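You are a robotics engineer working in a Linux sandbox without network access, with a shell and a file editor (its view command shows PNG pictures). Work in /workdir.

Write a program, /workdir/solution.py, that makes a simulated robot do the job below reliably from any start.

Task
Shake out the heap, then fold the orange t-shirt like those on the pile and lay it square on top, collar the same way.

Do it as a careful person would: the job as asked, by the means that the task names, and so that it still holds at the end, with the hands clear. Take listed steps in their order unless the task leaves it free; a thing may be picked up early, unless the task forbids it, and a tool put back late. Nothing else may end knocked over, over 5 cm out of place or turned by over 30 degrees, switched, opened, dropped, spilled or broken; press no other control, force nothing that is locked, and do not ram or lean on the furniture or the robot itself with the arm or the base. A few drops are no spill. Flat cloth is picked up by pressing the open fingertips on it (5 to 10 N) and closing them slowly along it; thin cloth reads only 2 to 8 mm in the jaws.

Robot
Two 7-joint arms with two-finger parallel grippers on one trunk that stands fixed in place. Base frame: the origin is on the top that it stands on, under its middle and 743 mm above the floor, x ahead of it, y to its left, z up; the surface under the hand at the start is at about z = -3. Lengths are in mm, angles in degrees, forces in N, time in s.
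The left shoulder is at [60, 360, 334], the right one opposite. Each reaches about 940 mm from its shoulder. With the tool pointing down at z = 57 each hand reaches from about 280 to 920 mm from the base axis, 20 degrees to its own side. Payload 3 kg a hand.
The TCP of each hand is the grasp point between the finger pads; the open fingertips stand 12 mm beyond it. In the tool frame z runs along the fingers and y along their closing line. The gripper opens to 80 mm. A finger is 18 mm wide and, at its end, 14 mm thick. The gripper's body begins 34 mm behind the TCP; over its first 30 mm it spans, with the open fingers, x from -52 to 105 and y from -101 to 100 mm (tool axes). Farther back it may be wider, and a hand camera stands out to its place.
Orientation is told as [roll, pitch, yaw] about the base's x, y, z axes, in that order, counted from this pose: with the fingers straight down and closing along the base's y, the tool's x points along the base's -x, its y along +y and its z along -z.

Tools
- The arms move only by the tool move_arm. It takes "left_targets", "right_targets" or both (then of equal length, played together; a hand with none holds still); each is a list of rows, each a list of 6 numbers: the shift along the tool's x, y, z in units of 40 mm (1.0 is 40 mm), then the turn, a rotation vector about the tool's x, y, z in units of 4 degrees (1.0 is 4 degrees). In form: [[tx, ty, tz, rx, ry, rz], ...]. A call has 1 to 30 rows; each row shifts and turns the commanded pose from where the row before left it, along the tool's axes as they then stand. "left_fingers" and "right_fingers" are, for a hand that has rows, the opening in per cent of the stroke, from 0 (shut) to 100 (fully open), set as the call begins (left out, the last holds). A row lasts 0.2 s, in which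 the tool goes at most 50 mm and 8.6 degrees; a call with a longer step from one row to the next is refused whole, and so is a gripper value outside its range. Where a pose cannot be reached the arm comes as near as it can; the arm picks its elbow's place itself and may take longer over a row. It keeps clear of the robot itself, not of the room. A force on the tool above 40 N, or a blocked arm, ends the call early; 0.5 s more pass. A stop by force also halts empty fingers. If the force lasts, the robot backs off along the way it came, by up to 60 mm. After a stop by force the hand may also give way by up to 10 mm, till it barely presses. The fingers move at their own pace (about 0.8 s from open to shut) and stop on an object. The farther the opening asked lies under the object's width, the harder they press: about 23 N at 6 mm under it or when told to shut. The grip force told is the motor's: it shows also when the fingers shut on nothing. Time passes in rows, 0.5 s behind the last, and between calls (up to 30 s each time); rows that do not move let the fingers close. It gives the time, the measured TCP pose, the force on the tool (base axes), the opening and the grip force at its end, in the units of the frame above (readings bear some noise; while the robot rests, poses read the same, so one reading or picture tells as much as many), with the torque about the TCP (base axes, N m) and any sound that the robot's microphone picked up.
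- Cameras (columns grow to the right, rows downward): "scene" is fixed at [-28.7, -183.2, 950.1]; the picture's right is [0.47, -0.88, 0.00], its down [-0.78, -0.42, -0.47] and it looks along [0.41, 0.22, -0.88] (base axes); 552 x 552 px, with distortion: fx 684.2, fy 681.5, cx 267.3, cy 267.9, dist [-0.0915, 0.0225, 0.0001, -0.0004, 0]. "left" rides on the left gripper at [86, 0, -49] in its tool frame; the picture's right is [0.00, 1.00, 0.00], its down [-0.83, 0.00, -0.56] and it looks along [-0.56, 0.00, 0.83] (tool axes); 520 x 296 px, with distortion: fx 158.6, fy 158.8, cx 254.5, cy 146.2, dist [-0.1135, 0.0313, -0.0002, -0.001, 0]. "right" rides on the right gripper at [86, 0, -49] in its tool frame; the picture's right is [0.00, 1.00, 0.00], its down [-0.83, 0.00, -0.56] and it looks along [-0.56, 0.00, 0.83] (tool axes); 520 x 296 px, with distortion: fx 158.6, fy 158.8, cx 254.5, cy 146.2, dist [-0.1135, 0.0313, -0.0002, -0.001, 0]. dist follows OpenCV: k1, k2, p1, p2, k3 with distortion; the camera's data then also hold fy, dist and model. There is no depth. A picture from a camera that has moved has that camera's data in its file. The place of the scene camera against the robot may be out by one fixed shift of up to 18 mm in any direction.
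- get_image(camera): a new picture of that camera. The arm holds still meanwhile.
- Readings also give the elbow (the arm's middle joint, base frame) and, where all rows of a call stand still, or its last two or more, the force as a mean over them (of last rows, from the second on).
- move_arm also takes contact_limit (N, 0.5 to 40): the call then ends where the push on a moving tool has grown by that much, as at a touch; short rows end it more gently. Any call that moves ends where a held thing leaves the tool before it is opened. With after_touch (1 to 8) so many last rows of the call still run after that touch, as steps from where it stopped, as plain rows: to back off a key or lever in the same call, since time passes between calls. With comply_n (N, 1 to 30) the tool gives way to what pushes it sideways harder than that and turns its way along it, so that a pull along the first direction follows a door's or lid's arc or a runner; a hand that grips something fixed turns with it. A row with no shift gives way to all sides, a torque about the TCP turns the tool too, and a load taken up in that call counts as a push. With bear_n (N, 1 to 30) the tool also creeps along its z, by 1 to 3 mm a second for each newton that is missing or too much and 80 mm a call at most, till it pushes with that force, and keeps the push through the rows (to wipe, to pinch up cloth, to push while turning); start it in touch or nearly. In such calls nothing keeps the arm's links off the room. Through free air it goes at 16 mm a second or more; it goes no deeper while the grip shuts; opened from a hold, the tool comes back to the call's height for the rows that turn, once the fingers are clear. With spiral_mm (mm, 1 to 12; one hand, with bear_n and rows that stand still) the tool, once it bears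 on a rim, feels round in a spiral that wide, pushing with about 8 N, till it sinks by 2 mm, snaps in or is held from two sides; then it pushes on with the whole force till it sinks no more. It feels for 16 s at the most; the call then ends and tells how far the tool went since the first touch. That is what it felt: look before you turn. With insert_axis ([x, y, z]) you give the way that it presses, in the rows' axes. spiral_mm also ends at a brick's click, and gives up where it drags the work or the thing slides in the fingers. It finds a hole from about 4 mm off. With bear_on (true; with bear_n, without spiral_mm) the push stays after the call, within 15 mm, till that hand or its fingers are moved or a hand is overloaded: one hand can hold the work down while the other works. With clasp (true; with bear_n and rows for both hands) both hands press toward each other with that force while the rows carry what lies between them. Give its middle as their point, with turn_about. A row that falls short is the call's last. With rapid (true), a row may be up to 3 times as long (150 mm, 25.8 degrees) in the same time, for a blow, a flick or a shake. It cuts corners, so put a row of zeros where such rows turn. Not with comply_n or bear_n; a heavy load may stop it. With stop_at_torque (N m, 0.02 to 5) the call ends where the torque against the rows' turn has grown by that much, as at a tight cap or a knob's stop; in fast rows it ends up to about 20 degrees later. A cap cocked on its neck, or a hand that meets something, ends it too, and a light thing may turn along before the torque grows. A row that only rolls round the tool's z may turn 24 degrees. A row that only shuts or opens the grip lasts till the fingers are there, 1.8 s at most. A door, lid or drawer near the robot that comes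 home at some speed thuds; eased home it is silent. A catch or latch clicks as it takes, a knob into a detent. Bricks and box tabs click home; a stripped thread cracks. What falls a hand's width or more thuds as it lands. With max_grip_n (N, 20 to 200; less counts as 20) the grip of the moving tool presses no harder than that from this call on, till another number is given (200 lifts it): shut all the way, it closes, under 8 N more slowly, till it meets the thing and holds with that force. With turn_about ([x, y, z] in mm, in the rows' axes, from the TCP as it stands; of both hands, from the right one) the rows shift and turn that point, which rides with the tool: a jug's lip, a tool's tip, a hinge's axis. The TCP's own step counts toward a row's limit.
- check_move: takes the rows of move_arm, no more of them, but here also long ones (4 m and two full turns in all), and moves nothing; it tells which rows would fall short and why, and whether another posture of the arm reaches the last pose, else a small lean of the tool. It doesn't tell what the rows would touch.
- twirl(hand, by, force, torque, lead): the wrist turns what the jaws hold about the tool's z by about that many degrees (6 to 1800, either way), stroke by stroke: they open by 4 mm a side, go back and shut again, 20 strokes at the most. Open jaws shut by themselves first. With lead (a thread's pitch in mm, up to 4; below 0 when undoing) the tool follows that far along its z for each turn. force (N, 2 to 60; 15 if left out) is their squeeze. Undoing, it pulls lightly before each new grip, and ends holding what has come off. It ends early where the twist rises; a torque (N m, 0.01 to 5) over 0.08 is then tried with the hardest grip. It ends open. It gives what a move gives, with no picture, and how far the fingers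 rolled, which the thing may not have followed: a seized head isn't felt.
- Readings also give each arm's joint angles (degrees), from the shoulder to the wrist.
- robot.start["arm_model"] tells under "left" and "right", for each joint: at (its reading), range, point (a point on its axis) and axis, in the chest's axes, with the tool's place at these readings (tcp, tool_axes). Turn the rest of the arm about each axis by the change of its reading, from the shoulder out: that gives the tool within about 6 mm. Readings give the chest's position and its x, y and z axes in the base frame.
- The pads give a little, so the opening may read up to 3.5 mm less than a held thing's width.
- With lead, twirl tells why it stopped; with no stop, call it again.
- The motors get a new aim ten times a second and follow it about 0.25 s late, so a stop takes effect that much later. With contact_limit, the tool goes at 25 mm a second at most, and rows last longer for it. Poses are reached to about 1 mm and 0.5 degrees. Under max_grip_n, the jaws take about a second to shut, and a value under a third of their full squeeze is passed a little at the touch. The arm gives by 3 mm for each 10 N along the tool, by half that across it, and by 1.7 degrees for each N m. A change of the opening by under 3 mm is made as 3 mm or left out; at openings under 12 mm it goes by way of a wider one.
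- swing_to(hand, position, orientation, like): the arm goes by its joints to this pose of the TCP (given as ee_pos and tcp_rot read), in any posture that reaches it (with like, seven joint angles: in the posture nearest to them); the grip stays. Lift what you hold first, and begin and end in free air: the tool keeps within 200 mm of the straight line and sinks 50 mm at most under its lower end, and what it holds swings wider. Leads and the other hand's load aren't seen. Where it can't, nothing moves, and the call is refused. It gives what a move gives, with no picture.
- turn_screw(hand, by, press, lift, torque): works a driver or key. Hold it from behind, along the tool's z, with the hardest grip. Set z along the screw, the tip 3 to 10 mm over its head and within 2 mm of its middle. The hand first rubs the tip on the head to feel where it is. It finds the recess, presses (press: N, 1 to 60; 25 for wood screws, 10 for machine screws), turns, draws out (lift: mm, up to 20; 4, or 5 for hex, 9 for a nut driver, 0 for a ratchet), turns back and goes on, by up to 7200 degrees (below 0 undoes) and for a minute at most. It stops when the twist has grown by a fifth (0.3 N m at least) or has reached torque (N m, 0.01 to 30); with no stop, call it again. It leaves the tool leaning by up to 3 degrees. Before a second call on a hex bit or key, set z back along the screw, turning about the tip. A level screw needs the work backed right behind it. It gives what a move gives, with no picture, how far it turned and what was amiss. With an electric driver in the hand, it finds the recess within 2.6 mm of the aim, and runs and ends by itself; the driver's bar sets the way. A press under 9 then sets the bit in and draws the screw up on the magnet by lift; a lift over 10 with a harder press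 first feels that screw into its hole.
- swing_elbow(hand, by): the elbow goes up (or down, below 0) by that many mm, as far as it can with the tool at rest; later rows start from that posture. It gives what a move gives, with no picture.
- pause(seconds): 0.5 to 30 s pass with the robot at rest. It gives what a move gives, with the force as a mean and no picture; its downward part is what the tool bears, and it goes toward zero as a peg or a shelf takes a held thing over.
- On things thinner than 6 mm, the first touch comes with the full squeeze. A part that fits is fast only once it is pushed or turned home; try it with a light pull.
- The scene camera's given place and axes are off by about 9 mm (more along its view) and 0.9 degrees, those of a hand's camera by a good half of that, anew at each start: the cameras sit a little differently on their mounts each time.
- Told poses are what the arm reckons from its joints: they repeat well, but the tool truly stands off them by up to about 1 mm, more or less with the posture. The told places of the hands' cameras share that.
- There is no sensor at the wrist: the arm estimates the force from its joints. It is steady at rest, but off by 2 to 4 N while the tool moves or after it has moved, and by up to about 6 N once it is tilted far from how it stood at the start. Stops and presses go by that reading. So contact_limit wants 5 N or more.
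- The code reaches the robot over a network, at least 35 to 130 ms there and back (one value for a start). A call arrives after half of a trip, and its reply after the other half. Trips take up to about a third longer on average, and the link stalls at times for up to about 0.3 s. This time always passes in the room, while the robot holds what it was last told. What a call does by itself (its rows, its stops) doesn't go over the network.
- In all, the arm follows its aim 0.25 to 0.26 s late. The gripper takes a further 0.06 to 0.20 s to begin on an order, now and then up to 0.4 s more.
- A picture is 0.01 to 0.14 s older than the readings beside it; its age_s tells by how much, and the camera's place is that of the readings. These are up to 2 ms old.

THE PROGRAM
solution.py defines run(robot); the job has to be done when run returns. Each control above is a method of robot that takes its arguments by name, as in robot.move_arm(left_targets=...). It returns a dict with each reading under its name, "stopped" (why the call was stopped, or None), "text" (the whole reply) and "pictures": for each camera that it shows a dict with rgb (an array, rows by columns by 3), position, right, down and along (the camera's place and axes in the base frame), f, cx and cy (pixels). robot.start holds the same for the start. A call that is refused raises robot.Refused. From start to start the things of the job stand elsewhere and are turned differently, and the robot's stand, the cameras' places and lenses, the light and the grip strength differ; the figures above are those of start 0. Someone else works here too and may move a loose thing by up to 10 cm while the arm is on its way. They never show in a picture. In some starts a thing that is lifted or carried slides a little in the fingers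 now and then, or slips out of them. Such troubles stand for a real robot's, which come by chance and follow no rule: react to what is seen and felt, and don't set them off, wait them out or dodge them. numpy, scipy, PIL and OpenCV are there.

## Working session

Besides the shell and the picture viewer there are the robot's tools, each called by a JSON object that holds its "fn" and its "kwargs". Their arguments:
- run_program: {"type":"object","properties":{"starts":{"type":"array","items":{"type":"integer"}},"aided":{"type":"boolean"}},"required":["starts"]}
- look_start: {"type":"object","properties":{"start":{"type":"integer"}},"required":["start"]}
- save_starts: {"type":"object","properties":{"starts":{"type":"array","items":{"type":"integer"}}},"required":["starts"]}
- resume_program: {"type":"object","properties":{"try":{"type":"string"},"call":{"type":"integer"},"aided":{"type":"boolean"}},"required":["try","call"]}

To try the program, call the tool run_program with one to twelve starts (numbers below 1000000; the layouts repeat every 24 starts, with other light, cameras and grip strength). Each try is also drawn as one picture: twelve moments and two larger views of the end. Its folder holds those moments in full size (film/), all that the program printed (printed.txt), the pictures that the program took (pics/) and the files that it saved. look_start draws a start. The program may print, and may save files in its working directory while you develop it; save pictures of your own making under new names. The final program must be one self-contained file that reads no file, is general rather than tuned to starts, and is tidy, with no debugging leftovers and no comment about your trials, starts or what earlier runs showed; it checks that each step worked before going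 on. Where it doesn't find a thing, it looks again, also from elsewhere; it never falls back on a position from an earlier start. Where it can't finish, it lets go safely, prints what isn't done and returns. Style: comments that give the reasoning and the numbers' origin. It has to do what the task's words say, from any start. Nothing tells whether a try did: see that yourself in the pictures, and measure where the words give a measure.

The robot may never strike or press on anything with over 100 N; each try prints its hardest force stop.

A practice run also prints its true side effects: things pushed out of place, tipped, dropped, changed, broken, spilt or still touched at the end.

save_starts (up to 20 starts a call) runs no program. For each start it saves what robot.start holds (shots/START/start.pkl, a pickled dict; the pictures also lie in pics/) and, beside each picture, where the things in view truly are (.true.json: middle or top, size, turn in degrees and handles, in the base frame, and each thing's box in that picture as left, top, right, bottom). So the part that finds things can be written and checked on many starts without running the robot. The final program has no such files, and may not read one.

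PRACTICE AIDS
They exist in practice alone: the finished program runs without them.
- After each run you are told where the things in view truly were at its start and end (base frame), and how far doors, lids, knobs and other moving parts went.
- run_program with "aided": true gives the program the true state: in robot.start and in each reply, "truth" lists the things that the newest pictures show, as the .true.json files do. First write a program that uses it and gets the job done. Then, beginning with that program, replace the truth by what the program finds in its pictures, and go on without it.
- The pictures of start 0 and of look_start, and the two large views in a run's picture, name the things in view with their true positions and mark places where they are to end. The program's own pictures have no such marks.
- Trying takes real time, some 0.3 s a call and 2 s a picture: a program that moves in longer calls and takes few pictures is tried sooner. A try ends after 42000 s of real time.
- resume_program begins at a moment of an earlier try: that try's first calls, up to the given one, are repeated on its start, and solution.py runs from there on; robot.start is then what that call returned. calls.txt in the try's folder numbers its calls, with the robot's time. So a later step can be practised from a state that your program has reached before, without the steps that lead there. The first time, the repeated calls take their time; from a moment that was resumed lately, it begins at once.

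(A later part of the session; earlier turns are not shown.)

```bash
cd /workdir && head -c 29000 src/50_job.py
```

```text
# ---------------------------------------------------------------- the job

SURVEY = ((430, 250, 450, 34), (350, 180, 450, 60), (540, 330, 400, 15))      # x, |y|, z, pitch
LEVEL = np.array([1, 1, 0, 0, 0, 0])          # keeps the level part of a change of pose
STRIP_PRESSES = ((390, 0), (70, 0))
TO_PACKET = (NECK[0] - 1.5 * PILE_SIZE[0], 0), 180        # from the strip's frame to the packet's
NEAT, SQUARE = 24, 16             # flaw allowed in an outline, and between the edges on the pile


class Job:
    def __init__(self, robot):
        self.robot, self.arms = robot, Arms(robot)
        self.table_z, self.touches = 0.0, []
        self.cameras = self.table = self.room = self.views = self.last_seen = None
        self.route = {}           # the ways from the last pinch on
        self.allowance = 0        # grows with each fresh beginning, so that the job comes to an end

    # -------- looking

    def picture(self, hand):
        return self.robot.get_image(camera=hand)["pictures"][hand]

    def view(self, goals):
        self.arms.travel(goals)
        self.arms.stay(goals, STROKE)
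        return [View(self.picture(hand), self.cameras[hand]) for hand in goals]

    def survey(self):
        """Look all round for the table, the pile and the shirt; from elsewhere if one is missed."""
        for ahead, up in ((0, 0), (60, 90), (-50, -50)):
            pictures = {hand: [] for hand in HANDS}
            for x, y, z, pitch in SURVEY:
                self.arms.travel({hand: pose((x + ahead, y * SIDE[hand]), z + up, 0, pitch) for hand in HANDS})
                self.arms.stay(HANDS, STROKE)
                for hand in HANDS:
                    pictures[hand].append(self.picture(hand))
            self.cameras = {hand: HandCamera(pictures[hand]) for hand in HANDS}
            views = [View(picture, self.cameras[hand]) for hand in HANDS for picture in pictures[hand]]
            self.table = find_table(views)
            pile = find_pile(views, self.table, self.table_z)
            if pile := find_print(self.view_closely(pile.origin), self.table_z + PILE_HEIGHT, pile, 110):
                self.room = Room(self.table, pile)
                if cloth := find_cloth(views[::len(SURVEY)], self.table, self.table_z, pile):
                    self.last_seen = cloth.middle
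                    return
        raise Trouble("the shirt or the pile can't be found")

    def view_widely(self, spot):
        """Views from both hands side by side, as nearly over a spot as they get."""
        for share in np.linspace(1, 0.1, 10):
            x, y = (400, 0) + share * (spot + (65, 0) - (400, 0))
            goals = {hand: pose((x, y + 140 * SIDE[hand]), 430, 0, 20)[None] for hand in HANDS}
            if x > 150 and least(clearances(goals)) > 20:
                with contextlib.suppress(Trouble):
                    return self.view(goals)
        raise Trouble("the hands can't get over the table")

    def view_closely(self, spot):
        """The view from one hand's camera straight over a spot, clear of the fingers."""
        options = [{hand: unwound(hand, pose(spot + 68 * heading(yaw), z, yaw, 17))}
                   for z in (280, 380) for yaw in range(0, 360, 30) for hand in HANDS
                   if spot[0] > 60 or SIDE[hand] * spot[1] >= 0]
        for goals in sorted(options, key=lambda goals: -min(least(clearances(goals)), 40))[:8]:
            with contextlib.suppress(Trouble):
                return self.view(goals)
        raise Trouble("no hand can get over that spot")

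    def check_pile(self, views, least_shift):
        """Follow the pile if someone has moved it."""
        pile = find_print(views, self.table_z + PILE_HEIGHT, self.room.pile, 110)
        log('pile', pile and self.room.pile.offset_of(pile))
        if pile and misplacement(pile, self.room.pile) > least_shift:
            self.room = Room(self.table, pile)

    def look(self, spot, closely=False):
        """See the whole shirt, which should be about a spot."""
        self.views = []
        for _ in range(3):
            self.views += self.view_closely(spot) if closely else self.view_widely(spot)
            self.check_pile(self.views, 30)
            cloth = find_cloth(self.views, self.table, self.table_z, self.room.pile)
            if not cloth:
                self.survey()
                spot, self.views = self.last_seen, []
            elif len(unseen := cloth.cut_off()) > 3:
                spot = unseen.mean(0)
            else:
                break
        if not cloth:
            raise Trouble("the shirt can't be found")
        self.last_seen = cloth.middle
        return cloth

    def see(self, shape, guess):
        """Check that the shirt has a shape, and find its frame."""
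        cloth = self.look(guess.to_base(shape.middle), closely=shape is PACKET)
        frame = shape.fit(cloth, guess)
        log('SEE', guess.offset_of(frame), 'flaw', shape.flaw(cloth, frame))
        if shape is not FLAT and shape.flaw(cloth, frame) > NEAT + 15 + self.allowance:
            raise Trouble("a fold came out untidy")
        return cloth, frame

    # -------- handling cloth

    def get_ready(self, plans, least_score=-150):
        """Bring the hands over the start of the best plan that the arms can carry through."""
        for (score, plan), wanted in itertools.product(ranked(plans, least_score)[:10], (AMPLE / 2, 1.5 * AMPLE)):
            _, ways = eased(self.room, lambda _: (plan, []), wanted=wanted)
            if least(clearances(ways)) > -25 and all(self.room.keeps_off(way) for way in ways.values()):
                ways = {hand: raised(way, self.table_z) for hand, way in ways.items()}
                with contextlib.suppress(Trouble):
                    self.arms.travel({hand: raised(way[0], 110) for hand, way in ways.items()})
                    if self.arms.can_follow(ways):
                        log('READY', round(score), list(ways), why(self.room, ways))
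                        return ways

    def press(self, ways, opening, thickness):
        """Lower the open fingertips at the ways' first poses till they press on the cloth."""
        self.arms.follow({hand: raised(way[0], thickness) for hand, way in ways.items()}, GENTLE, opening)
        self.arms.touch({hand: raised(way[0], self.table_z - 2 - way[0, 2]) for hand, way in ways.items()})
        self.touches += [self.arms.pose(hand)[2] for hand in ways]
        self.table_z = min(min(self.touches) - FINGERTIP - 1, 0)

    def pinch(self, ways, opening, thickness):
        """Close the pressing fingers, drawing a little toward the ways' second poses."""
        arms, self.route = self.arms, dict(ways)
        self.press(ways, opening, thickness)
        try:
            arms.follow({hand: arms.pose(hand) + (way[1] - way[0]) * LEVEL / 2 for hand, way in ways.items()},
                        30, 0, max_grip_n=20)
        except Trouble:       # a finger that chatters on bare wood stops the call, and the hand eases off
            arms.stay(ways, 0)
        before = np.inf
        while 3 < (width := max(map(arms.opening, ways))) < before - 1:       # the jaws may still be closing
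            before = width
            arms.stay(ways)
        return min(map(arms.opening, ways)) > EMPTY_JAWS

    def bear(self, ways, speeds, **options):
        """Move with the cloth and check that it is still held."""
        self.arms.follow(ways, speeds, **options)
        if min(map(self.arms.opening, ways)) < EMPTY_JAWS:
            raise Trouble("the cloth slipped from a hand")

    def release(self, ways, opening):
        """Open the fingers on the step to the ways' last poses, and lift them off the cloth."""
        ways = {hand: along_way(way[-2:], (0.25, 1, 1)) for hand, way in ways.items()}
        for way in ways.values():
            way[:, 2] += tip_depth(way, opening) - FINGERTIP + (0, 0, 40)
        self.arms.follow(ways, (20, 60, CALM), opening)

    def let_go(self):
        """Take whatever hangs from the hands back the way it came, open them and lift them clear."""
        arms, ways = self.arms, self.route
        if any(EMPTY_JAWS < arms.opening(hand) < 20 and arms.pose(hand)[2] > 130 for hand in ways):
            reached = sum(norm(way[:, :3] - arms.pose(hand)[:3]) for hand, way in ways.items()).argmin()
            with contextlib.suppress(Trouble):
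                arms.follow(part(ways, slice(np.clip(reached, 1, HANGING), 0, -1)), CALM)
        with contextlib.suppress(Trouble):
            arms.stay(HANDS, STROKE / 2)
        arms.rise(HANDS, 180)

    @contextlib.contextmanager
    def attempt(self, step):
        """If a step goes wrong, let go; the next look shows what has come of it."""
        try:
            yield
        except Trouble as trouble:
            print(f"{step} went wrong: {trouble}")
            self.let_go()

    def stroke(self, ways, opening):
        """Press on the cloth and draw it along under the fingertips."""
        self.press(ways, opening, 26)
        self.arms.follow({hand: raised(way, self.arms.pose(hand)[2] - way[0, 2] - 0.7) for hand, way in ways.items()}, GENTLE)
        self.arms.rise(ways, 150)

    def slide(self, frame, shape, press, later, lead=None):
        """Slide the cloth to where there is room; gives its new frame."""
        ways = self.get_ready(slide_plans(self.room, frame, shape.outline, press, later, lead))
        if not ways:
            return frame
        self.stroke(ways, STROKE)
        start, end = (Frame(at[:2], at[3]) for at in next(iter(ways.values()))[[0, -1]])
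        log('SLID', frame.offset_of(end.moved(*start.offset_of(frame))))
        return end.moved(*start.offset_of(frame))

    def presses(self, cloth, frame, spots):
        return pinch_at(*(frame.to_local(self.room.grip(cloth, at, 56)) for at in frame.to_base(spots)))

    # -------- shaking out

    def stretch(self, ways):
        """Part the hands toward the ways' second poses till the cloth is taut; gives the ways so wide."""
        apart = {hand: unit((ways[hand] - ways[OTHER[hand]]) * LEVEL) for hand in HANDS}
        spare = (ways["left"][1] - ways["left"][0]) @ apart["left"][0]
        while spare > 2:
            spare -= min(spare, 8)
            self.bear({hand: ways[hand][1] - spare * apart[hand][1] for hand in HANDS}, BRISK)
            if -np.mean([self.arms.force(hand) @ apart[hand][1, :3] for hand in HANDS]) > 2.8:
                spare += 6
                break
        return {hand: ways[hand] - max(spare, 0) * apart[hand] for hand in HANDS}

    def shake_and_lay(self, ways, opening):
        if not self.pinch(ways, opening, 12):
            raise Trouble("a pinch caught no cloth")
        self.bear(part(ways, slice(1, HANGING + 1)), (CALM, *[BRISK] * (HANGING - 1)))
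        self.arms.raise_elbows(ways)
        ways = part(ways, slice(HANGING, None))
        ways = part(self.stretch(ways) if len(ways) == 2 else ways, slice(1, None))
        hanging, laid = np.mean([way[[0, -1], :2] for way in ways.values()], axis=0)
        flick = pose(50 * unit(laid - hanging), -30, 0)
        self.bear({hand: [way[0] + k * flick for k in (1, 0, 1, 0, 1, 0, 0, 0)] for hand, way in ways.items()},
                  2 * BRISK, rapid=True)
        self.bear(part(ways, slice(1, -1)), (CALM, BRISK, BRISK, CALM))
        self.release(ways, 22)
        self.arms.rise(ways, 150)
        self.last_seen = 0.45 * hanging + 0.55 * laid

    def choices(self, cloth, lie, held):
        """Lists of plans, each with the fingers' opening, the most promising first."""
        if lie and lie.misfit(cloth) < 22:
            yield plans_by_edge(self.room, cloth, lie, held), 40
        if len(held) == 1 and norm(np.subtract(*cloth.ends())) > 480:
            yield plans_by_ends(self.room, cloth), 50
        tips = sorted(cloth.tips(), key=lambda tip: any(norm(tip - point) < 150 for point in held))
        for plans in plans_by_tip(self.room, cloth, [*tips, cloth.middle + 1]):
            yield plans, 60

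    def smooth(self, cloth, frame):
        """Stroke pleats out, toward where the outline falls short, as long as that helps."""
        before = np.full(len(SPOTS), np.inf)
        for _ in range(7):
            lack = lack_at_spots(cloth, frame)
            need = (lack - SLIGHT_LACK) * (lack < np.minimum(GROSS_LACK, 0.8 * before))
            log('SMOOTH', lack, need.argmax() if need.max() > 0 else None)
            if need[spot := need.argmax()] <= 0:
                break
            before[spot] = lack[spot]
            if ways := self.get_ready(stroke_plans(self.room, cloth, frame, SPOTS[spot], lack[spot]), -30):
                with self.attempt("A stroke"):
                    self.stroke(ways, 24)
                cloth, frame = self.see(FLAT, frame)
        return cloth, frame

    def shake_out(self):
        """Hang, shake and lay the shirt till it lies flat on its front; gives its frame."""
        held, nearly_flat, failures = [], 0, 0
        for _ in range(ROUNDS):
            cloth = self.look(self.last_seen)
            lie = fit_lie(cloth) if cloth.area > 0.5 * FLAT.area else None
            if cloth.area > NEARLY_FLAT:
                cloth, frame = self.smooth(cloth, FLAT.fit(cloth, lie.frame))
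                log('FLAT', cloth.shows_print(), 'flaw', FLAT.flaw(cloth, frame), side_fold_merits(self.room, frame.place))
                if (FLAT.flaw(cloth, frame) < NEAT + 4 * nearly_flat and not cloth.shows_print()
                        and side_fold_merits(self.room, frame.place).max() > -20 - 8 * nearly_flat):
                    return frame
                lie, nearly_flat = fit_lie(cloth), nearly_flat + 1
            if lie: log('LIE', lie.numbers, lie.misfit(cloth), cloth.area, cloth.shows_print())
            for plans, opening in itertools.islice(self.choices(cloth, lie, held), failures // 2, None):
                log('PLANS', opening, np.sort([p[0] for p in plans])[::-1][:6])
                if ways := self.get_ready(plans):
                    break
            else:
                raise Trouble("the shirt lies out of reach")
            held, failures = [], failures + 1
            with self.attempt("A shake"):
                self.shake_and_lay(ways, opening)
                held, failures = [way[-1, :2] for way in ways.values()], 0
        raise Trouble("the shirt would not lie flat")

    # -------- folding

    def fold(self, shape, frame, holds_for, bite, presses, lead=None):
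        """Make one fold, first sliding the shirt if the arms lack room; gives its frame."""
        slides = misses = 0
        while slides + misses < 5:
            cloth, frame = self.see(shape, frame)
            holds = holds_for(cloth, frame, bite + 6 * misses)
            holds[0, :, 5] /= 1 + 2 * misses      # after a miss, the hand bites deeper and stands straighter
            plans = [(self.room.margin(ways), ways) for ways in self.room.manned(in_places(holds, frame.place))]
            log('FOLD', frame.place, self.room.holding(holds, frame.place), why(self.room, max(plans, key=lambda p: p[0])[1]))
            roomy = self.room.holding(holds[::2], frame.place) > -14 - 8 * slides and misses < 2 + slides
            if not (ways := roomy and self.get_ready(plans, -50)):
                frame = self.slide(frame, shape, self.presses(cloth, frame, presses),
                                   functools.partial(self.room.holding, holds[::2]), lead)
                slides += 1
            elif self.pinch(ways, bite + 6 * misses + BESIDE, 8):
                with self.attempt("A fold"):
                    self.bear(part(ways, slice(1, -1)), CALM)
                    self.release(ways, 18)
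                self.arms.rise(ways, 150)
                return frame
            else:
                self.let_go()
                misses += 1
        raise Trouble("a fold could not be made")

    def turn_like_pile(self, frame):
        """Turn the strip if the packet couldn't be carried as it would lie. It has room for both hands yet."""
        def later(places):
            askew = abs(wrap(places[:, 2] + 180 - self.room.pile.angle))
            return np.minimum(self.room.holding(end_fold(cloth, frame, END_BITE)[::2], places), 0) - askew / 2

        for _ in range(2):
            cloth, frame = self.see(STRIP, frame)
            packet = frame.moved(*TO_PACKET)
            if abs(wrap(packet.angle - self.room.pile.angle)) < 30 or carry_plans(self.room, packet, AMPLE / 2, -20):
                break
            frame = self.slide(frame, STRIP, self.presses(cloth, frame, STRIP_PRESSES), later)
        return frame

    def fold_up(self, frame):
        """Fold both sides in and the collar's half over them; gives the packet's frame."""
        first = (1, -1)[side_fold_merits(self.room, frame.place).argmax()]
        for shape, side, far_edge in ((FLAT, first, HEM[1]), (ONE_SIDE_IN[first], -first, CREASE)):
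            y = side * (57 - far_edge)
            frame = self.fold(shape, frame, functools.partial(side_fold, side), SIDE_BITE,
                              ((380, y), (60, y)), np.array([0, -side]))
        frame = self.fold(STRIP, self.turn_like_pile(frame), end_fold, END_BITE, STRIP_PRESSES)
        cloth, frame = self.see(PACKET, frame.moved(*TO_PACKET))
        edge = np.mean([cloth.edge_from(frame, (0, y), (-1, 0)) for y in (-70, 0, 70)], axis=0)
        return frame.moved(edge + (PILE_SIZE[0] / 2, 0))

    # -------- stacking

    def carry(self, packet, least_score):
        """Carry the packet to the pile with both hands; gives its new frame, or None if they can't."""
        for more_room in (0, 20, 40):
            plans = carry_plans(self.room, packet, AMPLE / 2 + more_room, least_score - 3 * more_room)
            if (ways := self.get_ready(plans)) or not plans:
                break
        if not ways:
            return None
        if not self.pinch(ways, END_BITE + BESIDE, 20):
            raise Trouble("a pinch caught no cloth")
        self.bear(part(ways, slice(1, OVER_PILE + 1)), CALM)
        pile = self.room.pile
        self.check_pile([View(self.picture(hand), self.cameras[hand]) for hand in HANDS], 20)
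        moved = self.room.pile.moved(*pile.offset_of(Frame((0, 0), 0)))
        ways = {hand: in_places(way, np.append(moved.origin, wrap(moved.angle))) for hand, way in ways.items()}
        self.bear(part(ways, slice(OVER_PILE + 1, -2)), GENTLE)
        halfway, low = np.mean([way[[-4, -3], :2] for way in ways.values()], axis=0)
        staying = {hand: way for hand, way in ways.items() if way[-1, 2] < way[-3, 2]}
        for quitter in ways.keys() - staying:
            self.arms.stay([quitter], 36)
        self.route = {}
        with self.attempt("Laying the folded shirt"):
            self.arms.follow(part(ways, -2), GENTLE)
            self.release(staying, 32)
        with self.attempt("Drawing the hands back"):      # they may be wound round the mast
            self.arms.follow(part(ways, slice(OVER_PILE + 1, OVER_PILE - 2, -1)), CALM)
        return Frame(halfway, angle_of(halfway - low)).moved((-30, 0))

    def pull(self, plans):
        """Pull at the packet with one hand; gives where it should then be, or None if no plan can be done."""
        if not (ways := self.get_ready(plans)):
            return None
        if not self.pinch(ways, END_BITE + BESIDE, 20):
            raise Trouble("a pinch caught no cloth")
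        self.arms.follow(part(ways, slice(1, -1)), GENTLE)
        self.release(ways, 32)
        self.arms.rise(ways, 150)
        return self.room.pile

    def drag(self, packet):
        return self.pull(drag_plans(self.room, packet))

    def line_up(self, packet, to_drag, wanted):
        """Slide the packet before the pile's collar, or else turn it like the pile where both hands reach."""
        before = self.room.before_pile

        def later(places):
            if to_drag:
                return AMPLE - norm(before.to_local(in_places(PACKET.outline, places)) - PACKET.outline).mean(-1) / 2
            reach = np.minimum(self.room.holding(pinch_at(*folded_edge((85, -85), 10)), places), wanted)
            return reach - wanted - 20 - abs(wrap(places[:, 2] - before.angle)) / 3

        return self.slide(packet, PACKET, pinch_at((-10, 0), (-10, 0)), later)

    def bring_nearer(self, packet, tries):
        """Take the packet a step toward its place; gives its new frame, or None if nothing helps."""
        if self.room.floor(packet.to_base(0.7 * PACKET.edge)).any():
            return self.drag(packet) or self.carry(packet, -15)
        self.check_pile(self.view_closely(self.room.pile.origin), 0)
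        room = self.room
        to_drag = (tries < 3 and room.lying(PACKET.outline, room.before_pile.place) > 0
                   and ranked(drag_plans(room, room.before_pile), 0))
        return (self.carry(packet, -22 if to_drag else -40 - 10 * tries) or self.drag(packet)
                or self.line_up(packet, to_drag, tries * AMPLE))

    def stack(self, packet):
        """Bring the packet onto the pile, and draw the corners of its folded edge out to the pile's."""
        tugs = 0
        for tries in range(1, 9):
            guess = packet
            with self.attempt("Stacking"):
                if misplacement(packet, self.room.pile) > 45:
                    guess = self.bring_nearer(packet, tries)
                else:
                    due = self.room.pile.to_base(folded_edge((98, -98), 5))
                    side = norm(due - corners).argmax()
                    if norm(due - corners)[side] < 14 or tugs == 3:
                        break
                    inward = np.array([END_BITE / 2, (-20, 20)[side]])
                    path = np.linspace(Frame(corners[side], packet.angle).to_base(inward),
                                       Frame(due[side], self.room.pile.angle).to_base(inward), 3)
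                    log('TUG', side, self.room.pile.to_local(path[[0, -1]]).ravel())
                    guess, tugs = self.pull(pull_plans(self.room, path, ON_PILE + np.array([8, 12, 0]), packet.angle)), tugs + 1
            if not guess:
                break
            packet, corners = self.inspect(guess)
            log('STACK', guess.offset_of(packet), self.room.pile.offset_of(packet), misplacement(packet, self.room.pile))
        return misplacement(packet, self.room.pile)

    def work(self):
        self.survey()
        for self.allowance in ALLOWANCES:
            try:
                off = self.stack(self.fold_up(self.shake_out()))
            except Trouble as trouble:
                print(f"Beginning anew: {trouble}")
                self.let_go()
            else:
                if off > 25:
                    raise Trouble(f"the folded shirt lies {off:.0f} mm off the pile's edges")
                return
        raise Trouble("the shirt is not folded and on the pile")


ROUNDS, ALLOWANCES = 9, (0,)


def run(robot):
    job = Job(robot)
    try:
        job.work()
        print("The shirt is folded and lies on the pile.")
    except Trouble as trouble:
        job.let_go()
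        print(f"Not done: {trouble}")
```

```bash
cd /workdir && cat src/10_base.py src/30_vision.py src/35_shirt.py
```

```text
"""Shake out a crumpled t-shirt, fold it like those on the pile and lay it on top.

Lengths are in mm, angles in degrees, forces in N; places are in the base frame.
"""
import contextlib
import functools
import itertools

import cv2
import numpy as np
from scipy import ndimage, optimize
from scipy.sparse import csgraph
from scipy.spatial.transform import Rotation

HANDS = ("left", "right")
SIDE = {"left": 1, "right": -1}
OTHER = {"left": "right", "right": "left"}


class Trouble(Exception):
    """A step did not work; the job looks at the shirt again and goes on from there."""


# ---------------------------------------------------------------- plane geometry

def norm(v):
    return np.linalg.norm(v, axis=-1)


def unit(v):
    v = np.asarray(v, float)
    return v / np.maximum(norm(v), 1e-9)[..., None]


def heading(angle):
    return np.stack([np.cos(np.radians(angle)), np.sin(np.radians(angle))], -1)


def angle_of(v):
    return np.degrees(np.arctan2(v[..., 1], v[..., 0]))


def wrap(angle):
    return (angle + 180) % 360 - 180


def left_of(v):
    return np.stack([-v[..., 1], v[..., 0]], -1)


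def box(x0, x1, y0, y1):
    return np.array([[x0, y0], [x1, y0], [x1, y1], [x0, y1]], float)


def outline_points(polygon, spacing):
    """Points at even spacing round a closed polygon."""
    ring = np.vstack([polygon, polygon[:1]])
    run = np.concatenate([[0], np.cumsum(norm(np.diff(ring, axis=0)))])
    marks = np.arange(0, run[-1], spacing)
    return np.stack([np.interp(marks, run, ring[:, k]) for k in (0, 1)], -1)


class Frame:
    """A place and heading on the table. For a shirt, x runs from hem to collar."""

    def __init__(self, origin, angle):
        self.origin, self.angle = np.array(origin, float), float(angle)
        self.x = heading(angle)
        self.y = left_of(self.x)

    def to_base(self, local):
        return self.origin + np.asarray(local, float) @ np.array([self.x, self.y])

    def to_local(self, xy):
        return (np.asarray(xy, float) - self.origin) @ np.array([self.x, self.y]).T

    def moved(self, local, turn=0):
        return Frame(self.to_base(local), self.angle + turn)

    def offset_of(self, other):
        """The move that takes this frame to another."""
        return self.to_local(other.origin), wrap(other.angle - self.angle)

    @property
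    def place(self):
        return np.append(self.origin, self.angle)

    @classmethod
    def at(cls, place):
        return cls(place[:2], place[2])


class Grid:
    """A square top-down map; rows run along the base's x, columns along its y."""

    def __init__(self, centre, reach, cell):
        self.cell = cell
        self.corner = np.asarray(centre, float) - reach
        self.shape = (int(2 * reach / cell) + 1,) * 2
        self.xy = self.corner + cell * np.moveaxis(np.indices(self.shape), 0, -1)

    def index(self, xy):
        return (np.asarray(xy, float) - self.corner) / self.cell

    def sample(self, values, xy):
        where = np.moveaxis(self.index(np.atleast_2d(xy)), -1, 0)
        return ndimage.map_coordinates(values, where, order=1, mode="nearest", output=float)

    def fill(self, *polygons):
        mask = np.zeros(self.shape, np.uint8)
        for polygon in polygons:
            cv2.fillPoly(mask, [np.int32(self.index(polygon)[:, ::-1] * 16)], 1, shift=4)
        return mask > 0

    def depth_in(self, mask):
        """Distance to the mask's edge: positive inside it, negative outside."""
        inside, outside = (cv2.distanceTransform(np.uint8(m), cv2.DIST_L2, 5).clip(0, 9999) for m in (mask, ~mask))
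        return np.where(mask, inside - 0.5, 0.5 - outside) * self.cell

    def outline(self, mask):
        rings = cv2.findContours(np.uint8(mask), cv2.RETR_EXTERNAL, cv2.CHAIN_APPROX_NONE)[0]
        return self.corner + self.cell * max(rings, key=cv2.contourArea)[:, 0, ::-1]


def largest_part(mask):
    labels, count = ndimage.label(mask)
    return labels == 1 + np.bincount(labels.ravel())[1:].argmax() if count else mask


def opened(mask, size):
    """The mask without what is thinner than size cells."""
    disc = cv2.getStructuringElement(cv2.MORPH_ELLIPSE, (size, size))
    return cv2.morphologyEx(np.uint8(mask), cv2.MORPH_OPEN, disc) > 0


# ---------------------------------------------------------------- pictures

# For one material, red - green rises and falls again as the light grows, because the cameras
# compress highlights. This is that curve for wood, over the green value. Measured against it,
# a material reads about the same in light and shadow, and the cloth 1.8 times the table.
WOOD_CURVE = ((15, 30, 60, 90, 120, 150, 180, 210, 235, 255), (10, 18, 26, 34, 38, 35, 30, 25, 17, 10))
CLOTH_OVER_TABLE = 1.8

# Where a true-mounted hand camera sees the open fingertips (column of the inner edge, row of
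# the top edge; the mean over many mountings), and how far they are along its view.
FINGERTIP_PIXELS = np.array([[193.9, 197.05], [315.1, 197.05]])
FINGERTIP_DEPTH = 97.0


def smoothed(picture):
    return cv2.GaussianBlur(np.float32(picture["rgb"]), (0, 0), 0.7)


def undistort(picture, pixels):
    matrix = np.array([[picture["f"], 0, picture["cx"]], [0, picture["fy"], picture["cy"]], [0, 0, 1]])
    return cv2.undistortPoints(np.float64(pixels)[:, None], matrix, np.float64(picture["dist"]))[:, 0]


class HandCamera:
    """A hand camera's mounting error, blind pixels and table colour, from its own pictures."""

    def __init__(self, pictures):
        # The hand is grey in every picture; all else is wood-coloured in at least one.
        colour = np.max([rgb[..., 0] - rgb[..., 2] for rgb in map(smoothed, pictures)], axis=0)
        tips = np.array([self._fingertip(colour, *tip) for tip in FINGERTIP_PIXELS])
        if np.abs(tips - FINGERTIP_PIXELS).max() > 24 or abs(tips[0, 1] - tips[1, 1]) > 6:
            tips = FINGERTIP_PIXELS
        # The fingertips are so near that they show the camera's shift, hardly its tilt.
        due, seen = (undistort(pictures[0], t) for t in (FINGERTIP_PIXELS, tips))
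        depth = FINGERTIP_DEPTH * np.ptp(due[:, 0]) / np.ptp(seen[:, 0])
        self.shift = FINGERTIP_DEPTH * np.append(due.mean(0), 1) - depth * np.append(seen.mean(0), 1)

        blind = np.zeros(colour.shape, np.uint8)
        finger = np.array([[7, -7], [-32, -7], [-130, 95], [-25, 95], [7, 40]])
        for tip, mirror in zip(tips, (1, -1)):
            cv2.fillPoly(blind, [np.int32(tip + finger * [mirror, 1])], 1)
        body = np.flatnonzero(np.median(colour[225:, 215:295], axis=1)
                              < 0.65 * np.median(colour[180:220, 215:295]))
        blind[225 + (body[0] if len(body) else 70) - 12:] = 1
        self.blind = blind > 0

        # The robot stands on the table, so there is table between and before its arms' feet.
        ahead = Grid((250, 0), 220, 10).xy
        self.table_colour = 1
        self.table_colour = np.nanmedian([View(p, self).on_plane("redness", ahead, 0) for p in pictures])

    @staticmethod
    def _fingertip(colour, column, row, zoom=4):
        inward = 1 if column < colour.shape[1] / 2 else -1
        left, top = int(column - 15 * inward - 40), int(row - 26)
        window = cv2.resize(colour[top:top + 70, left:left + 80], None, fx=zoom, fy=zoom)
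        grey = window < np.percentile(window, [6, 60]).mean()
        rows, columns = np.nonzero(largest_part(opened(grey, 4 * zoom + 1)))
        if not len(rows):
            return np.zeros(2)
        edge = columns.max() if inward > 0 else columns.min()
        return np.array([left, top]) + (np.array([edge, rows.min()]) + 0.5) / zoom - 0.5


class View:
    """One picture of a hand camera, to be read at places in the base frame."""

    def __init__(self, picture, camera):
        self.picture, self.camera = picture, camera
        self.axes = np.array([picture[k] for k in ("right", "down", "along")], float)
        self.position = picture["position"] + camera.shift @ self.axes
        rgb = smoothed(picture)
        rgb[camera.blind] = np.nan
        red, green, blue = np.moveaxis(rgb, -1, 0)
        # Where red clips, it is guessed from green and blue, by a line through bright cloth, wood and white.
        trust = np.interp(red, (246, 253), (1, 0.1))
        red += (1 - trust) * np.maximum(green + 1.2 * (green - blue) - 25 - red, 0)
        redness = (red - green) / np.interp(green, *WOOD_CURVE)
        # Hue tells cloth from wood less clearly than redness does, but sheen doesn't change it.
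        hue = (red - green) / np.maximum(red - blue + 12, 25) + 0.0012 * np.maximum(green, 90)
        self.layers = {
            "green": green, "redness": redness, "hue": hue, "trust": trust,
            # 1 on cloth, 0 on the table, about -0.5 on the floor, -1.3 on grey, less on blue
            "orange": (redness / camera.table_colour - 1) / (CLOTH_OVER_TABLE - 1),
        }

    def learn_wood(self, xy, z, bare):
        """Measure colours against this picture's own bare table, at each brightness."""
        bare = bare & (self.on_plane("orange", xy, z) > -0.6)
        levels = np.int32(self.on_plane("green", xy, z)[bare] / 8)
        known = np.flatnonzero(np.bincount(levels) > 30)
        if len(known):
            wood = {name: np.interp(self.layers["green"], 8 * known + 4,
                                    ndimage.median(self.on_plane(name, xy, z)[bare], levels, known))
                    for name in ("redness", "hue")}
            # Flat cloth is 0.55 redder than wood, and 0.11 farther in hue.
            redness, hue, trust = (self.layers[name] for name in ("redness", "hue", "trust"))
            self.layers["orange"] = ((redness / wood["redness"] - 1) / 0.55
                                     + trust * np.maximum(hue - wood["hue"], -0.11) / 0.11) / (1 + trust)

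    def on_plane(self, layer, xy, z):
        """A layer's values at these places on a level plane; NaN where they aren't seen."""
        picture = self.picture
        ray = (xy - self.position[:2]) @ self.axes[:, :2].T + (z - self.position[2]) * self.axes[:, 2]
        depth = np.maximum(ray[..., 2], 1)
        x, y = ray[..., 0] / depth, ray[..., 1] / depth
        k1, k2, p1, p2, k3 = picture["dist"]
        r2 = x * x + y * y
        bulge = 1 + r2 * (k1 + r2 * (k2 + r2 * k3))
        column = (x * bulge + 2 * p1 * x * y + p2 * (r2 + 2 * x * x)) * picture["f"] + picture["cx"]
        row = (y * bulge + p1 * (r2 + 2 * y * y) + 2 * p2 * x * y) * picture["fy"] + picture["cy"]
        column, row = (np.float32(np.clip(v, -9, 9999)) for v in (column, row))
        return cv2.remap(np.float32(self.layers[layer]), column, row, cv2.INTER_LINEAR,
                         borderMode=cv2.BORDER_CONSTANT, borderValue=np.nan)


def fused(views, xy, z):
    """How orange these places are by all views together; NaN where none shows them."""
    orange, trust = (np.array([view.on_plane(layer, xy, z) for view in views]) for layer in ("orange", "trust"))
    weight = np.nansum(trust * np.isfinite(orange), 0)
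    return np.nansum(trust * np.clip(orange, -1, 0.8), 0) / np.where(weight > 0, weight, np.nan)


def mean_seen(maps, unseen=0.0):
    """The mean of several maps over those that show each place."""
    count = np.isfinite(maps).sum(0)
    return np.where(count, np.nansum(maps, 0) / np.maximum(count, 1), unseen)


def best_match(grid, values, pattern, reach, angles):
    """The frame in which pattern(local places) agrees best with a map, and how well."""
    patch = Grid((0, 0), grid.cell * round(reach / grid.cell), grid.cell)
    found = []
    for angle in angles:
        kernel = np.float32(pattern(Frame((0, 0), angle).to_local(patch.xy)))
        score = cv2.filter2D(np.float32(values), -1, kernel, borderType=cv2.BORDER_CONSTANT)
        best = np.unravel_index(score.argmax(), score.shape)
        found.append((Frame(grid.xy[best], angle), score[best]))
    return max(found, key=lambda match: match[1])


def depth_in_box(local, size):
    return (np.asarray(size) / 2 - np.abs(local)).min(-1)


# ---------------------------------------------------------------- table and pile

TABLE_SIZE = (1200, 800)          # measured in top-down maps


def find_table(views):
    """The table top: wood just inside its edges and something else just outside."""
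    grid = Grid((250, 0), 1100, 10)
    maps = np.array([view.on_plane("orange", grid.xy, 0) for view in views])
    maps[maps < -0.95] = np.nan       # the grey robot hides what is behind it
    wood = mean_seen(np.clip(maps + 0.3, -0.25, 0.25))

    def edges(local):
        depth = depth_in_box(local, TABLE_SIZE)
        return np.clip(depth / 10, -1, 1) * (np.abs(depth) < 50) + 0.15 * (depth > 0)

    rough, _ = best_match(grid, wood, edges, 800, range(0, 180, 4))
    return best_match(grid, wood, edges, 800, rough.angle + np.arange(-3, 3.1, 0.75))[0]


# The folded shirts on the pile, in the frame of the top one (x toward the collar).
PILE_SIZE = (244, 215)
PILE_OUTLINE = box(-122, 134, -116, 116)      # with the shirt below, which lies a little askew
PILE_HEIGHT = 42
DISC, DISC_RADIUS = np.array([-22, 6]), 23.5  # the print: a white disc over three blue bars
BARS = ((-40, 53), (-57, 37), (-73, 21))      # each bar's x from the disc, and its half length
PRINT_MIDDLE, PRINT_REACH = DISC - (26, 0), 66


def ink(local):
    x, y = np.moveaxis(local - DISC, -1, 0)
    return np.any([np.hypot(x, y) < DISC_RADIUS] + [(abs(x - at) < 4.5) & (abs(y) < half) for at, half in BARS], 0)


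def print_pattern(local):
    """Weights that set the print against the cloth about it."""
    inked = ink(local)
    plain = (abs(local - PRINT_MIDDLE).max(-1) < PRINT_REACH) & ~inked
    return plain / plain.sum() - inked / inked.sum()


def find_print(views, z, guess, reach):
    """The frame of a folded shirt within reach of a guess, by its print; None if that isn't seen."""
    def orange(xy):
        return mean_seen(np.clip([view.on_plane("orange", xy, z) for view in views], -1.3, 0.6), 0.6)

    grid = Grid(guess.origin, reach + 110, 4)
    rough, _ = best_match(grid, orange(grid.xy) - 0.6, print_pattern, 132, guess.angle + np.arange(-42, 43, 6))
    local = Grid(PRINT_MIDDLE, PRINT_REACH, 2).xy

    def unlike(place, blur):
        maps = (ndimage.gaussian_filter(np.float32(m), blur).ravel() for m in (ink(local), orange(Frame.at(place).to_base(local))))
        return np.dot(*(unit(m - m.mean()) for m in maps))

    place = rough.place
    for blur in (4, 1.5):
        fit = optimize.minimize(unlike, place, blur, "Nelder-Mead",
                                options={"initial_simplex": place + 5 * np.eye(4, 3), "xatol": 0.1})
        place = fit.x
    return Frame.at(place) if fit.fun < -0.65 else None


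def find_pile(views, table, table_z):
    """The top shirt of the pile, roughly: a cloth rectangle that bears the print."""
    grid = Grid(table.origin, 760, 6)
    allowed = depth_in_box(table.to_local(grid.xy), TABLE_SIZE) > -20
    maps = np.array([view.on_plane("orange", grid.xy, table_z + PILE_HEIGHT) for view in views])
    for layer in maps:
        cloth = ndimage.binary_fill_holes(ndimage.binary_closing(layer > 0.45, iterations=2))
        layer[(layer < -0.6) & ~cloth] = np.nan       # grey that is not the print: the robot
    orange = np.where(allowed, mean_seen(np.clip(maps, -1, 1)), 0)

    def pile(local):
        depth = depth_in_box(local, PILE_SIZE) - 8
        inside, outside = (depth > 0) & (depth < 35), (depth < 0) & (depth > -35)
        return inside / inside.sum() - 0.5 * outside / outside.sum() + 0.6 * print_pattern(local)

    return best_match(grid, orange, pile, 210, range(0, 360, 10))[0]


# ---------------------------------------------------------------- the shirt's outline

class Shape:
    """An outline that the shirt should have at some stage, in its own frame."""

    def __init__(self, outline):
        self.outline, self.edge = outline, outline_points(outline, 12)
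        self.middle, self.area = self.edge.mean(0), cv2.contourArea(np.float32(outline))
        self.grid = Grid(self.middle, 400, 2)
        self.depth_map = self.grid.depth_in(self.grid.fill(outline))

    def depth(self, local):
        return self.grid.sample(self.depth_map, local)

    def fit(self, cloth, guess):
        def misses(place):
            depth = self.depth(Frame.at(place).to_local(cloth.edge))
            return depth - np.clip(depth, 0, cloth.unseen)

        return Frame.at(optimize.least_squares(misses, guess.place, loss="cauchy", f_scale=8).x)

    def flaw(self, cloth, frame):
        """How far the cloth sticks out of this outline or falls short of it; short sleeves count less."""
        lack = cloth.lack(frame.to_base(self.edge)) / np.where(abs(self.edge[:, 1]) <= HEM[1], 1, 3)
        return max(-self.depth(frame.to_local(cloth.edge)).min(), lack.max())


# The flat shirt, measured in top-down maps; x runs from the hem to the collar.
HEM, ARMPIT, CUFF_LOW, CUFF, SHOULDER_SEAM, NECK = HALF_SHIRT = np.array(
    [[0, 177], [277, 177], [275, 222], [355, 265], [430, 160], [468, 55]], float)
PRINT = np.array([300.0, 0])
MIRROR = np.array([1, -1])
CREASE = PILE_SIZE[1] / 2 - 8     # of the side folds, from the middle; they roll outward as the shirt is carried
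FLAT = Shape(np.vstack([HALF_SHIRT, [[456, 0]], HALF_SHIRT[::-1] * MIRROR]))
ONE_SIDE_IN = {side: Shape(np.minimum(FLAT.outline, (np.inf, CREASE)) * (1, side)) for side in (1, -1)}
STRIP = Shape(np.clip(FLAT.outline, -CREASE, (np.inf, CREASE)))
PACKET = Shape(box(-PILE_SIZE[0] / 2, PILE_SIZE[0] / 2, -CREASE, CREASE))
PACKET_THICKNESS = 16
OVERHANG = 70                     # so much cloth may hang over the table's edge
BRINK = 10                        # and that edge is known to within this


class Cloth:
    """The shirt as seen from above: its mask in a map and its outline."""

    def __init__(self, grid, mask, orange, on_table):
        self.grid, self.mask, self.orange = grid, mask, orange
        self.depth = grid.depth_in(mask)
        self.edge = outline_points(ndimage.gaussian_filter1d(grid.outline(mask), 1.5, axis=0, mode="wrap"), 6)
        self.middle = grid.xy[mask].mean(0)
        self.area = mask.sum() * grid.cell ** 2
        # Where the outline runs along the table's edge, more cloth may hang down out of sight.
        self.unseen = OVERHANG * (grid.sample(on_table, self.edge) < BRINK)
        brink = on_table < BRINK
        hanging = brink & (grid.depth_in(mask & brink) > np.maximum(1.5 * (on_table - BRINK), -OVERHANG))
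        self.lacking = np.maximum(-grid.depth_in(mask | hanging), 0)

    def lack(self, points):
        """How far the cloth falls short of these points."""
        return self.grid.sample(self.lacking, points)

    def corner(self, near, outward):
        """The point of the outline that juts out most in a direction, near a given one."""
        apart = self.edge - near
        return self.edge[np.argmax(apart @ outward - norm(apart) ** 2 / 90)]

    def edge_from(self, frame, start, toward):
        """Where a ray last leaves the cloth, all in a frame's own axes."""
        ray = start + np.arange(400)[::-1, None] * np.asarray(toward)
        return ray[np.minimum(self.grid.sample(self.depth, frame.to_base(ray)), 0).argmax()]

    def cut_off(self):
        """The points of the outline at which the pictures end."""
        return self.edge[self.grid.sample(self.grid.depth_in(np.isnan(self.orange)), self.edge) > -6]

    def ends(self):
        """The two points of the outline that are farthest apart."""
        apart = norm(self.edge[:, None] - self.edge)
        return self.edge[list(np.unravel_index(apart.argmax(), apart.shape))]

    def tips(self):
        """Lobes and corners, the one with the narrowest neck first: it is likely a sleeve."""
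        hull = self.grid.fill(cv2.convexHull(np.float32(self.edge))[:, 0])
        notch = self.grid.sample(self.grid.depth_in(hull), self.edge)
        lobes = []
        for steps in range(8, 20):
            before, after = np.roll(self.edge, steps, 0), np.roll(self.edge, -steps, 0)
            in_cloth = self.grid.sample(self.depth, (before + after) / 2) > 0
            set_off = 40 + np.minimum(np.roll(notch, steps), np.roll(notch, -steps)) - notch
            lobes.append(in_cloth * set_off * steps / (norm(after - before) + 20))
        lobes = ndimage.gaussian_filter1d(np.max(lobes, axis=0), 1, mode="wrap")
        peaks = np.flatnonzero(lobes == ndimage.maximum_filter1d(lobes, 17, mode="wrap"))
        return self.edge[peaks[np.argsort(-lobes[peaks])]]

    def shows_print(self):
        return ((self.depth > 10) & (self.orange < -0.2)).sum() * self.grid.cell ** 2 > 400


class Lie:
    """The shirt lying flat but for one straight fold, which may also miss it altogether."""

    def __init__(self, numbers):
        x, y, angle, fold_angle, self.fold_offset = self.numbers = numbers
        self.frame = Frame(np.array([x, y]) - FLAT.middle[0] * heading(angle), angle)
        self.fold_normal = heading(fold_angle)

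    def past_fold(self, local):
        return (local - FLAT.middle) @ self.fold_normal - self.fold_offset

    def place(self, local):
        """Where these points of the flat shirt lie."""
        over = np.maximum(self.past_fold(local), 0)[..., None]
        return self.frame.to_base(local - 2 * over * self.fold_normal)

    def overlap(self, local):
        """How deep these points lie over or under the part on the fold's other side."""
        mirrored = local - 2 * self.past_fold(local)[..., None] * self.fold_normal
        return FLAT.depth(mirrored)

    def misses(self, cloth):
        """How far the seen outline is from this one, and this one outside the seen."""
        local = self.frame.to_local(cloth.edge[::2])
        depth = np.minimum(np.maximum(FLAT.depth(local), self.overlap(local)), -self.past_fold(local))
        return np.append(depth - np.clip(depth, 0, cloth.unseen[::2]), cloth.lack(self.place(FLAT.edge)))

    def misfit(self, cloth):
        return np.sqrt((self.misses(cloth) ** 2).sum() / len(cloth.edge[::2]))


def radii(points, centre):
    """How far a shape reaches from a centre, in 72 directions."""
    reach = np.zeros(72)
    np.maximum.at(reach, np.int32(np.round(angle_of(points - centre) / 5)) % 72, norm(points - centre))
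    return reach


@functools.lru_cache
def folded_shapes():
    """Fold, middle and radii of the shirt for folds all over it."""
    points = FLAT.grid.xy[::4, ::4][FLAT.depth_map[::4, ::4] > 0]
    shapes = []
    for fold in itertools.product(range(0, 360, 10), range(0, 241, 20)):
        lying = Lie((0, 0, 0, *fold)).place(points)
        cells = np.unique(np.round(lying / 12) @ [1, 1j]).mean() * 12
        middle = np.array([cells.real, cells.imag])
        shapes.append((fold, middle, radii(lying, middle)))
    return [np.array(column) for column in zip(*shapes)]


def fit_lie(cloth):
    """The once-folded shirt whose outline is most like the one seen."""
    folds, middles, reaches = folded_shapes()
    seen = radii(cloth.grid.xy[cloth.mask], cloth.middle)
    unlike = np.array([np.abs(reaches - np.roll(seen, -turn)).mean(1) for turn in range(72)])
    lies = []
    for turn in np.argsort(unlike.min(1))[:14]:
        shape = unlike[turn].argmin()
        guess = [*Frame(cloth.middle, 5 * turn).to_base(-middles[shape]), 5 * turn, *folds[shape]]
        lies.append(Lie(optimize.least_squares(lambda numbers: Lie(numbers).misses(cloth), guess,
                                               loss="soft_l1", f_scale=10, max_nfev=25).x))
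    return min(lies, key=lambda lie: lie.misfit(cloth))


def find_cloth(views, table, table_z, pile):
    """The largest patch of cloth on the table besides the pile; None if there is none."""
    grid = Grid(table.origin, 760, 3)
    on_table = depth_in_box(table.to_local(grid.xy), TABLE_SIZE)
    corners = pile.to_base(PILE_OUTLINE)
    hidden = np.zeros(grid.shape, bool)
    for view in views:
        eye = view.position
        beyond = eye[:2] + (corners - eye[:2]) / (1 - PILE_HEIGHT / (eye[2] - table_z))
        hidden |= grid.fill(cv2.convexHull(np.float32(np.vstack([corners, beyond])))[:, 0])

    def patch(level):
        orange = fused(views, grid.xy, table_z + 4)
        inked = ndimage.binary_dilation((orange < -0.5) & (on_table > 20), iterations=2) & ~opened(~(orange > level), 25)
        mask = largest_part(opened(((orange > level) | inked) & (on_table > -50) & ~hidden, 3))
        return ndimage.binary_fill_holes(~opened(~mask, 3)), orange

    # In bright light the cloth stands out less.
    rough, _ = patch(np.interp(mean_seen([view.on_plane("green", grid.xy, table_z) for view in views]), (130, 165), (0.45, 0.25)))
    for view in views:
        view.learn_wood(grid.xy, table_z, (on_table > 20) & (grid.depth_in(rough | hidden) < -15))
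    mask, orange = patch(0.45)
    return Cloth(grid, mask, orange, on_table) if mask.sum() * grid.cell ** 2 > 100 * 100 else None
```

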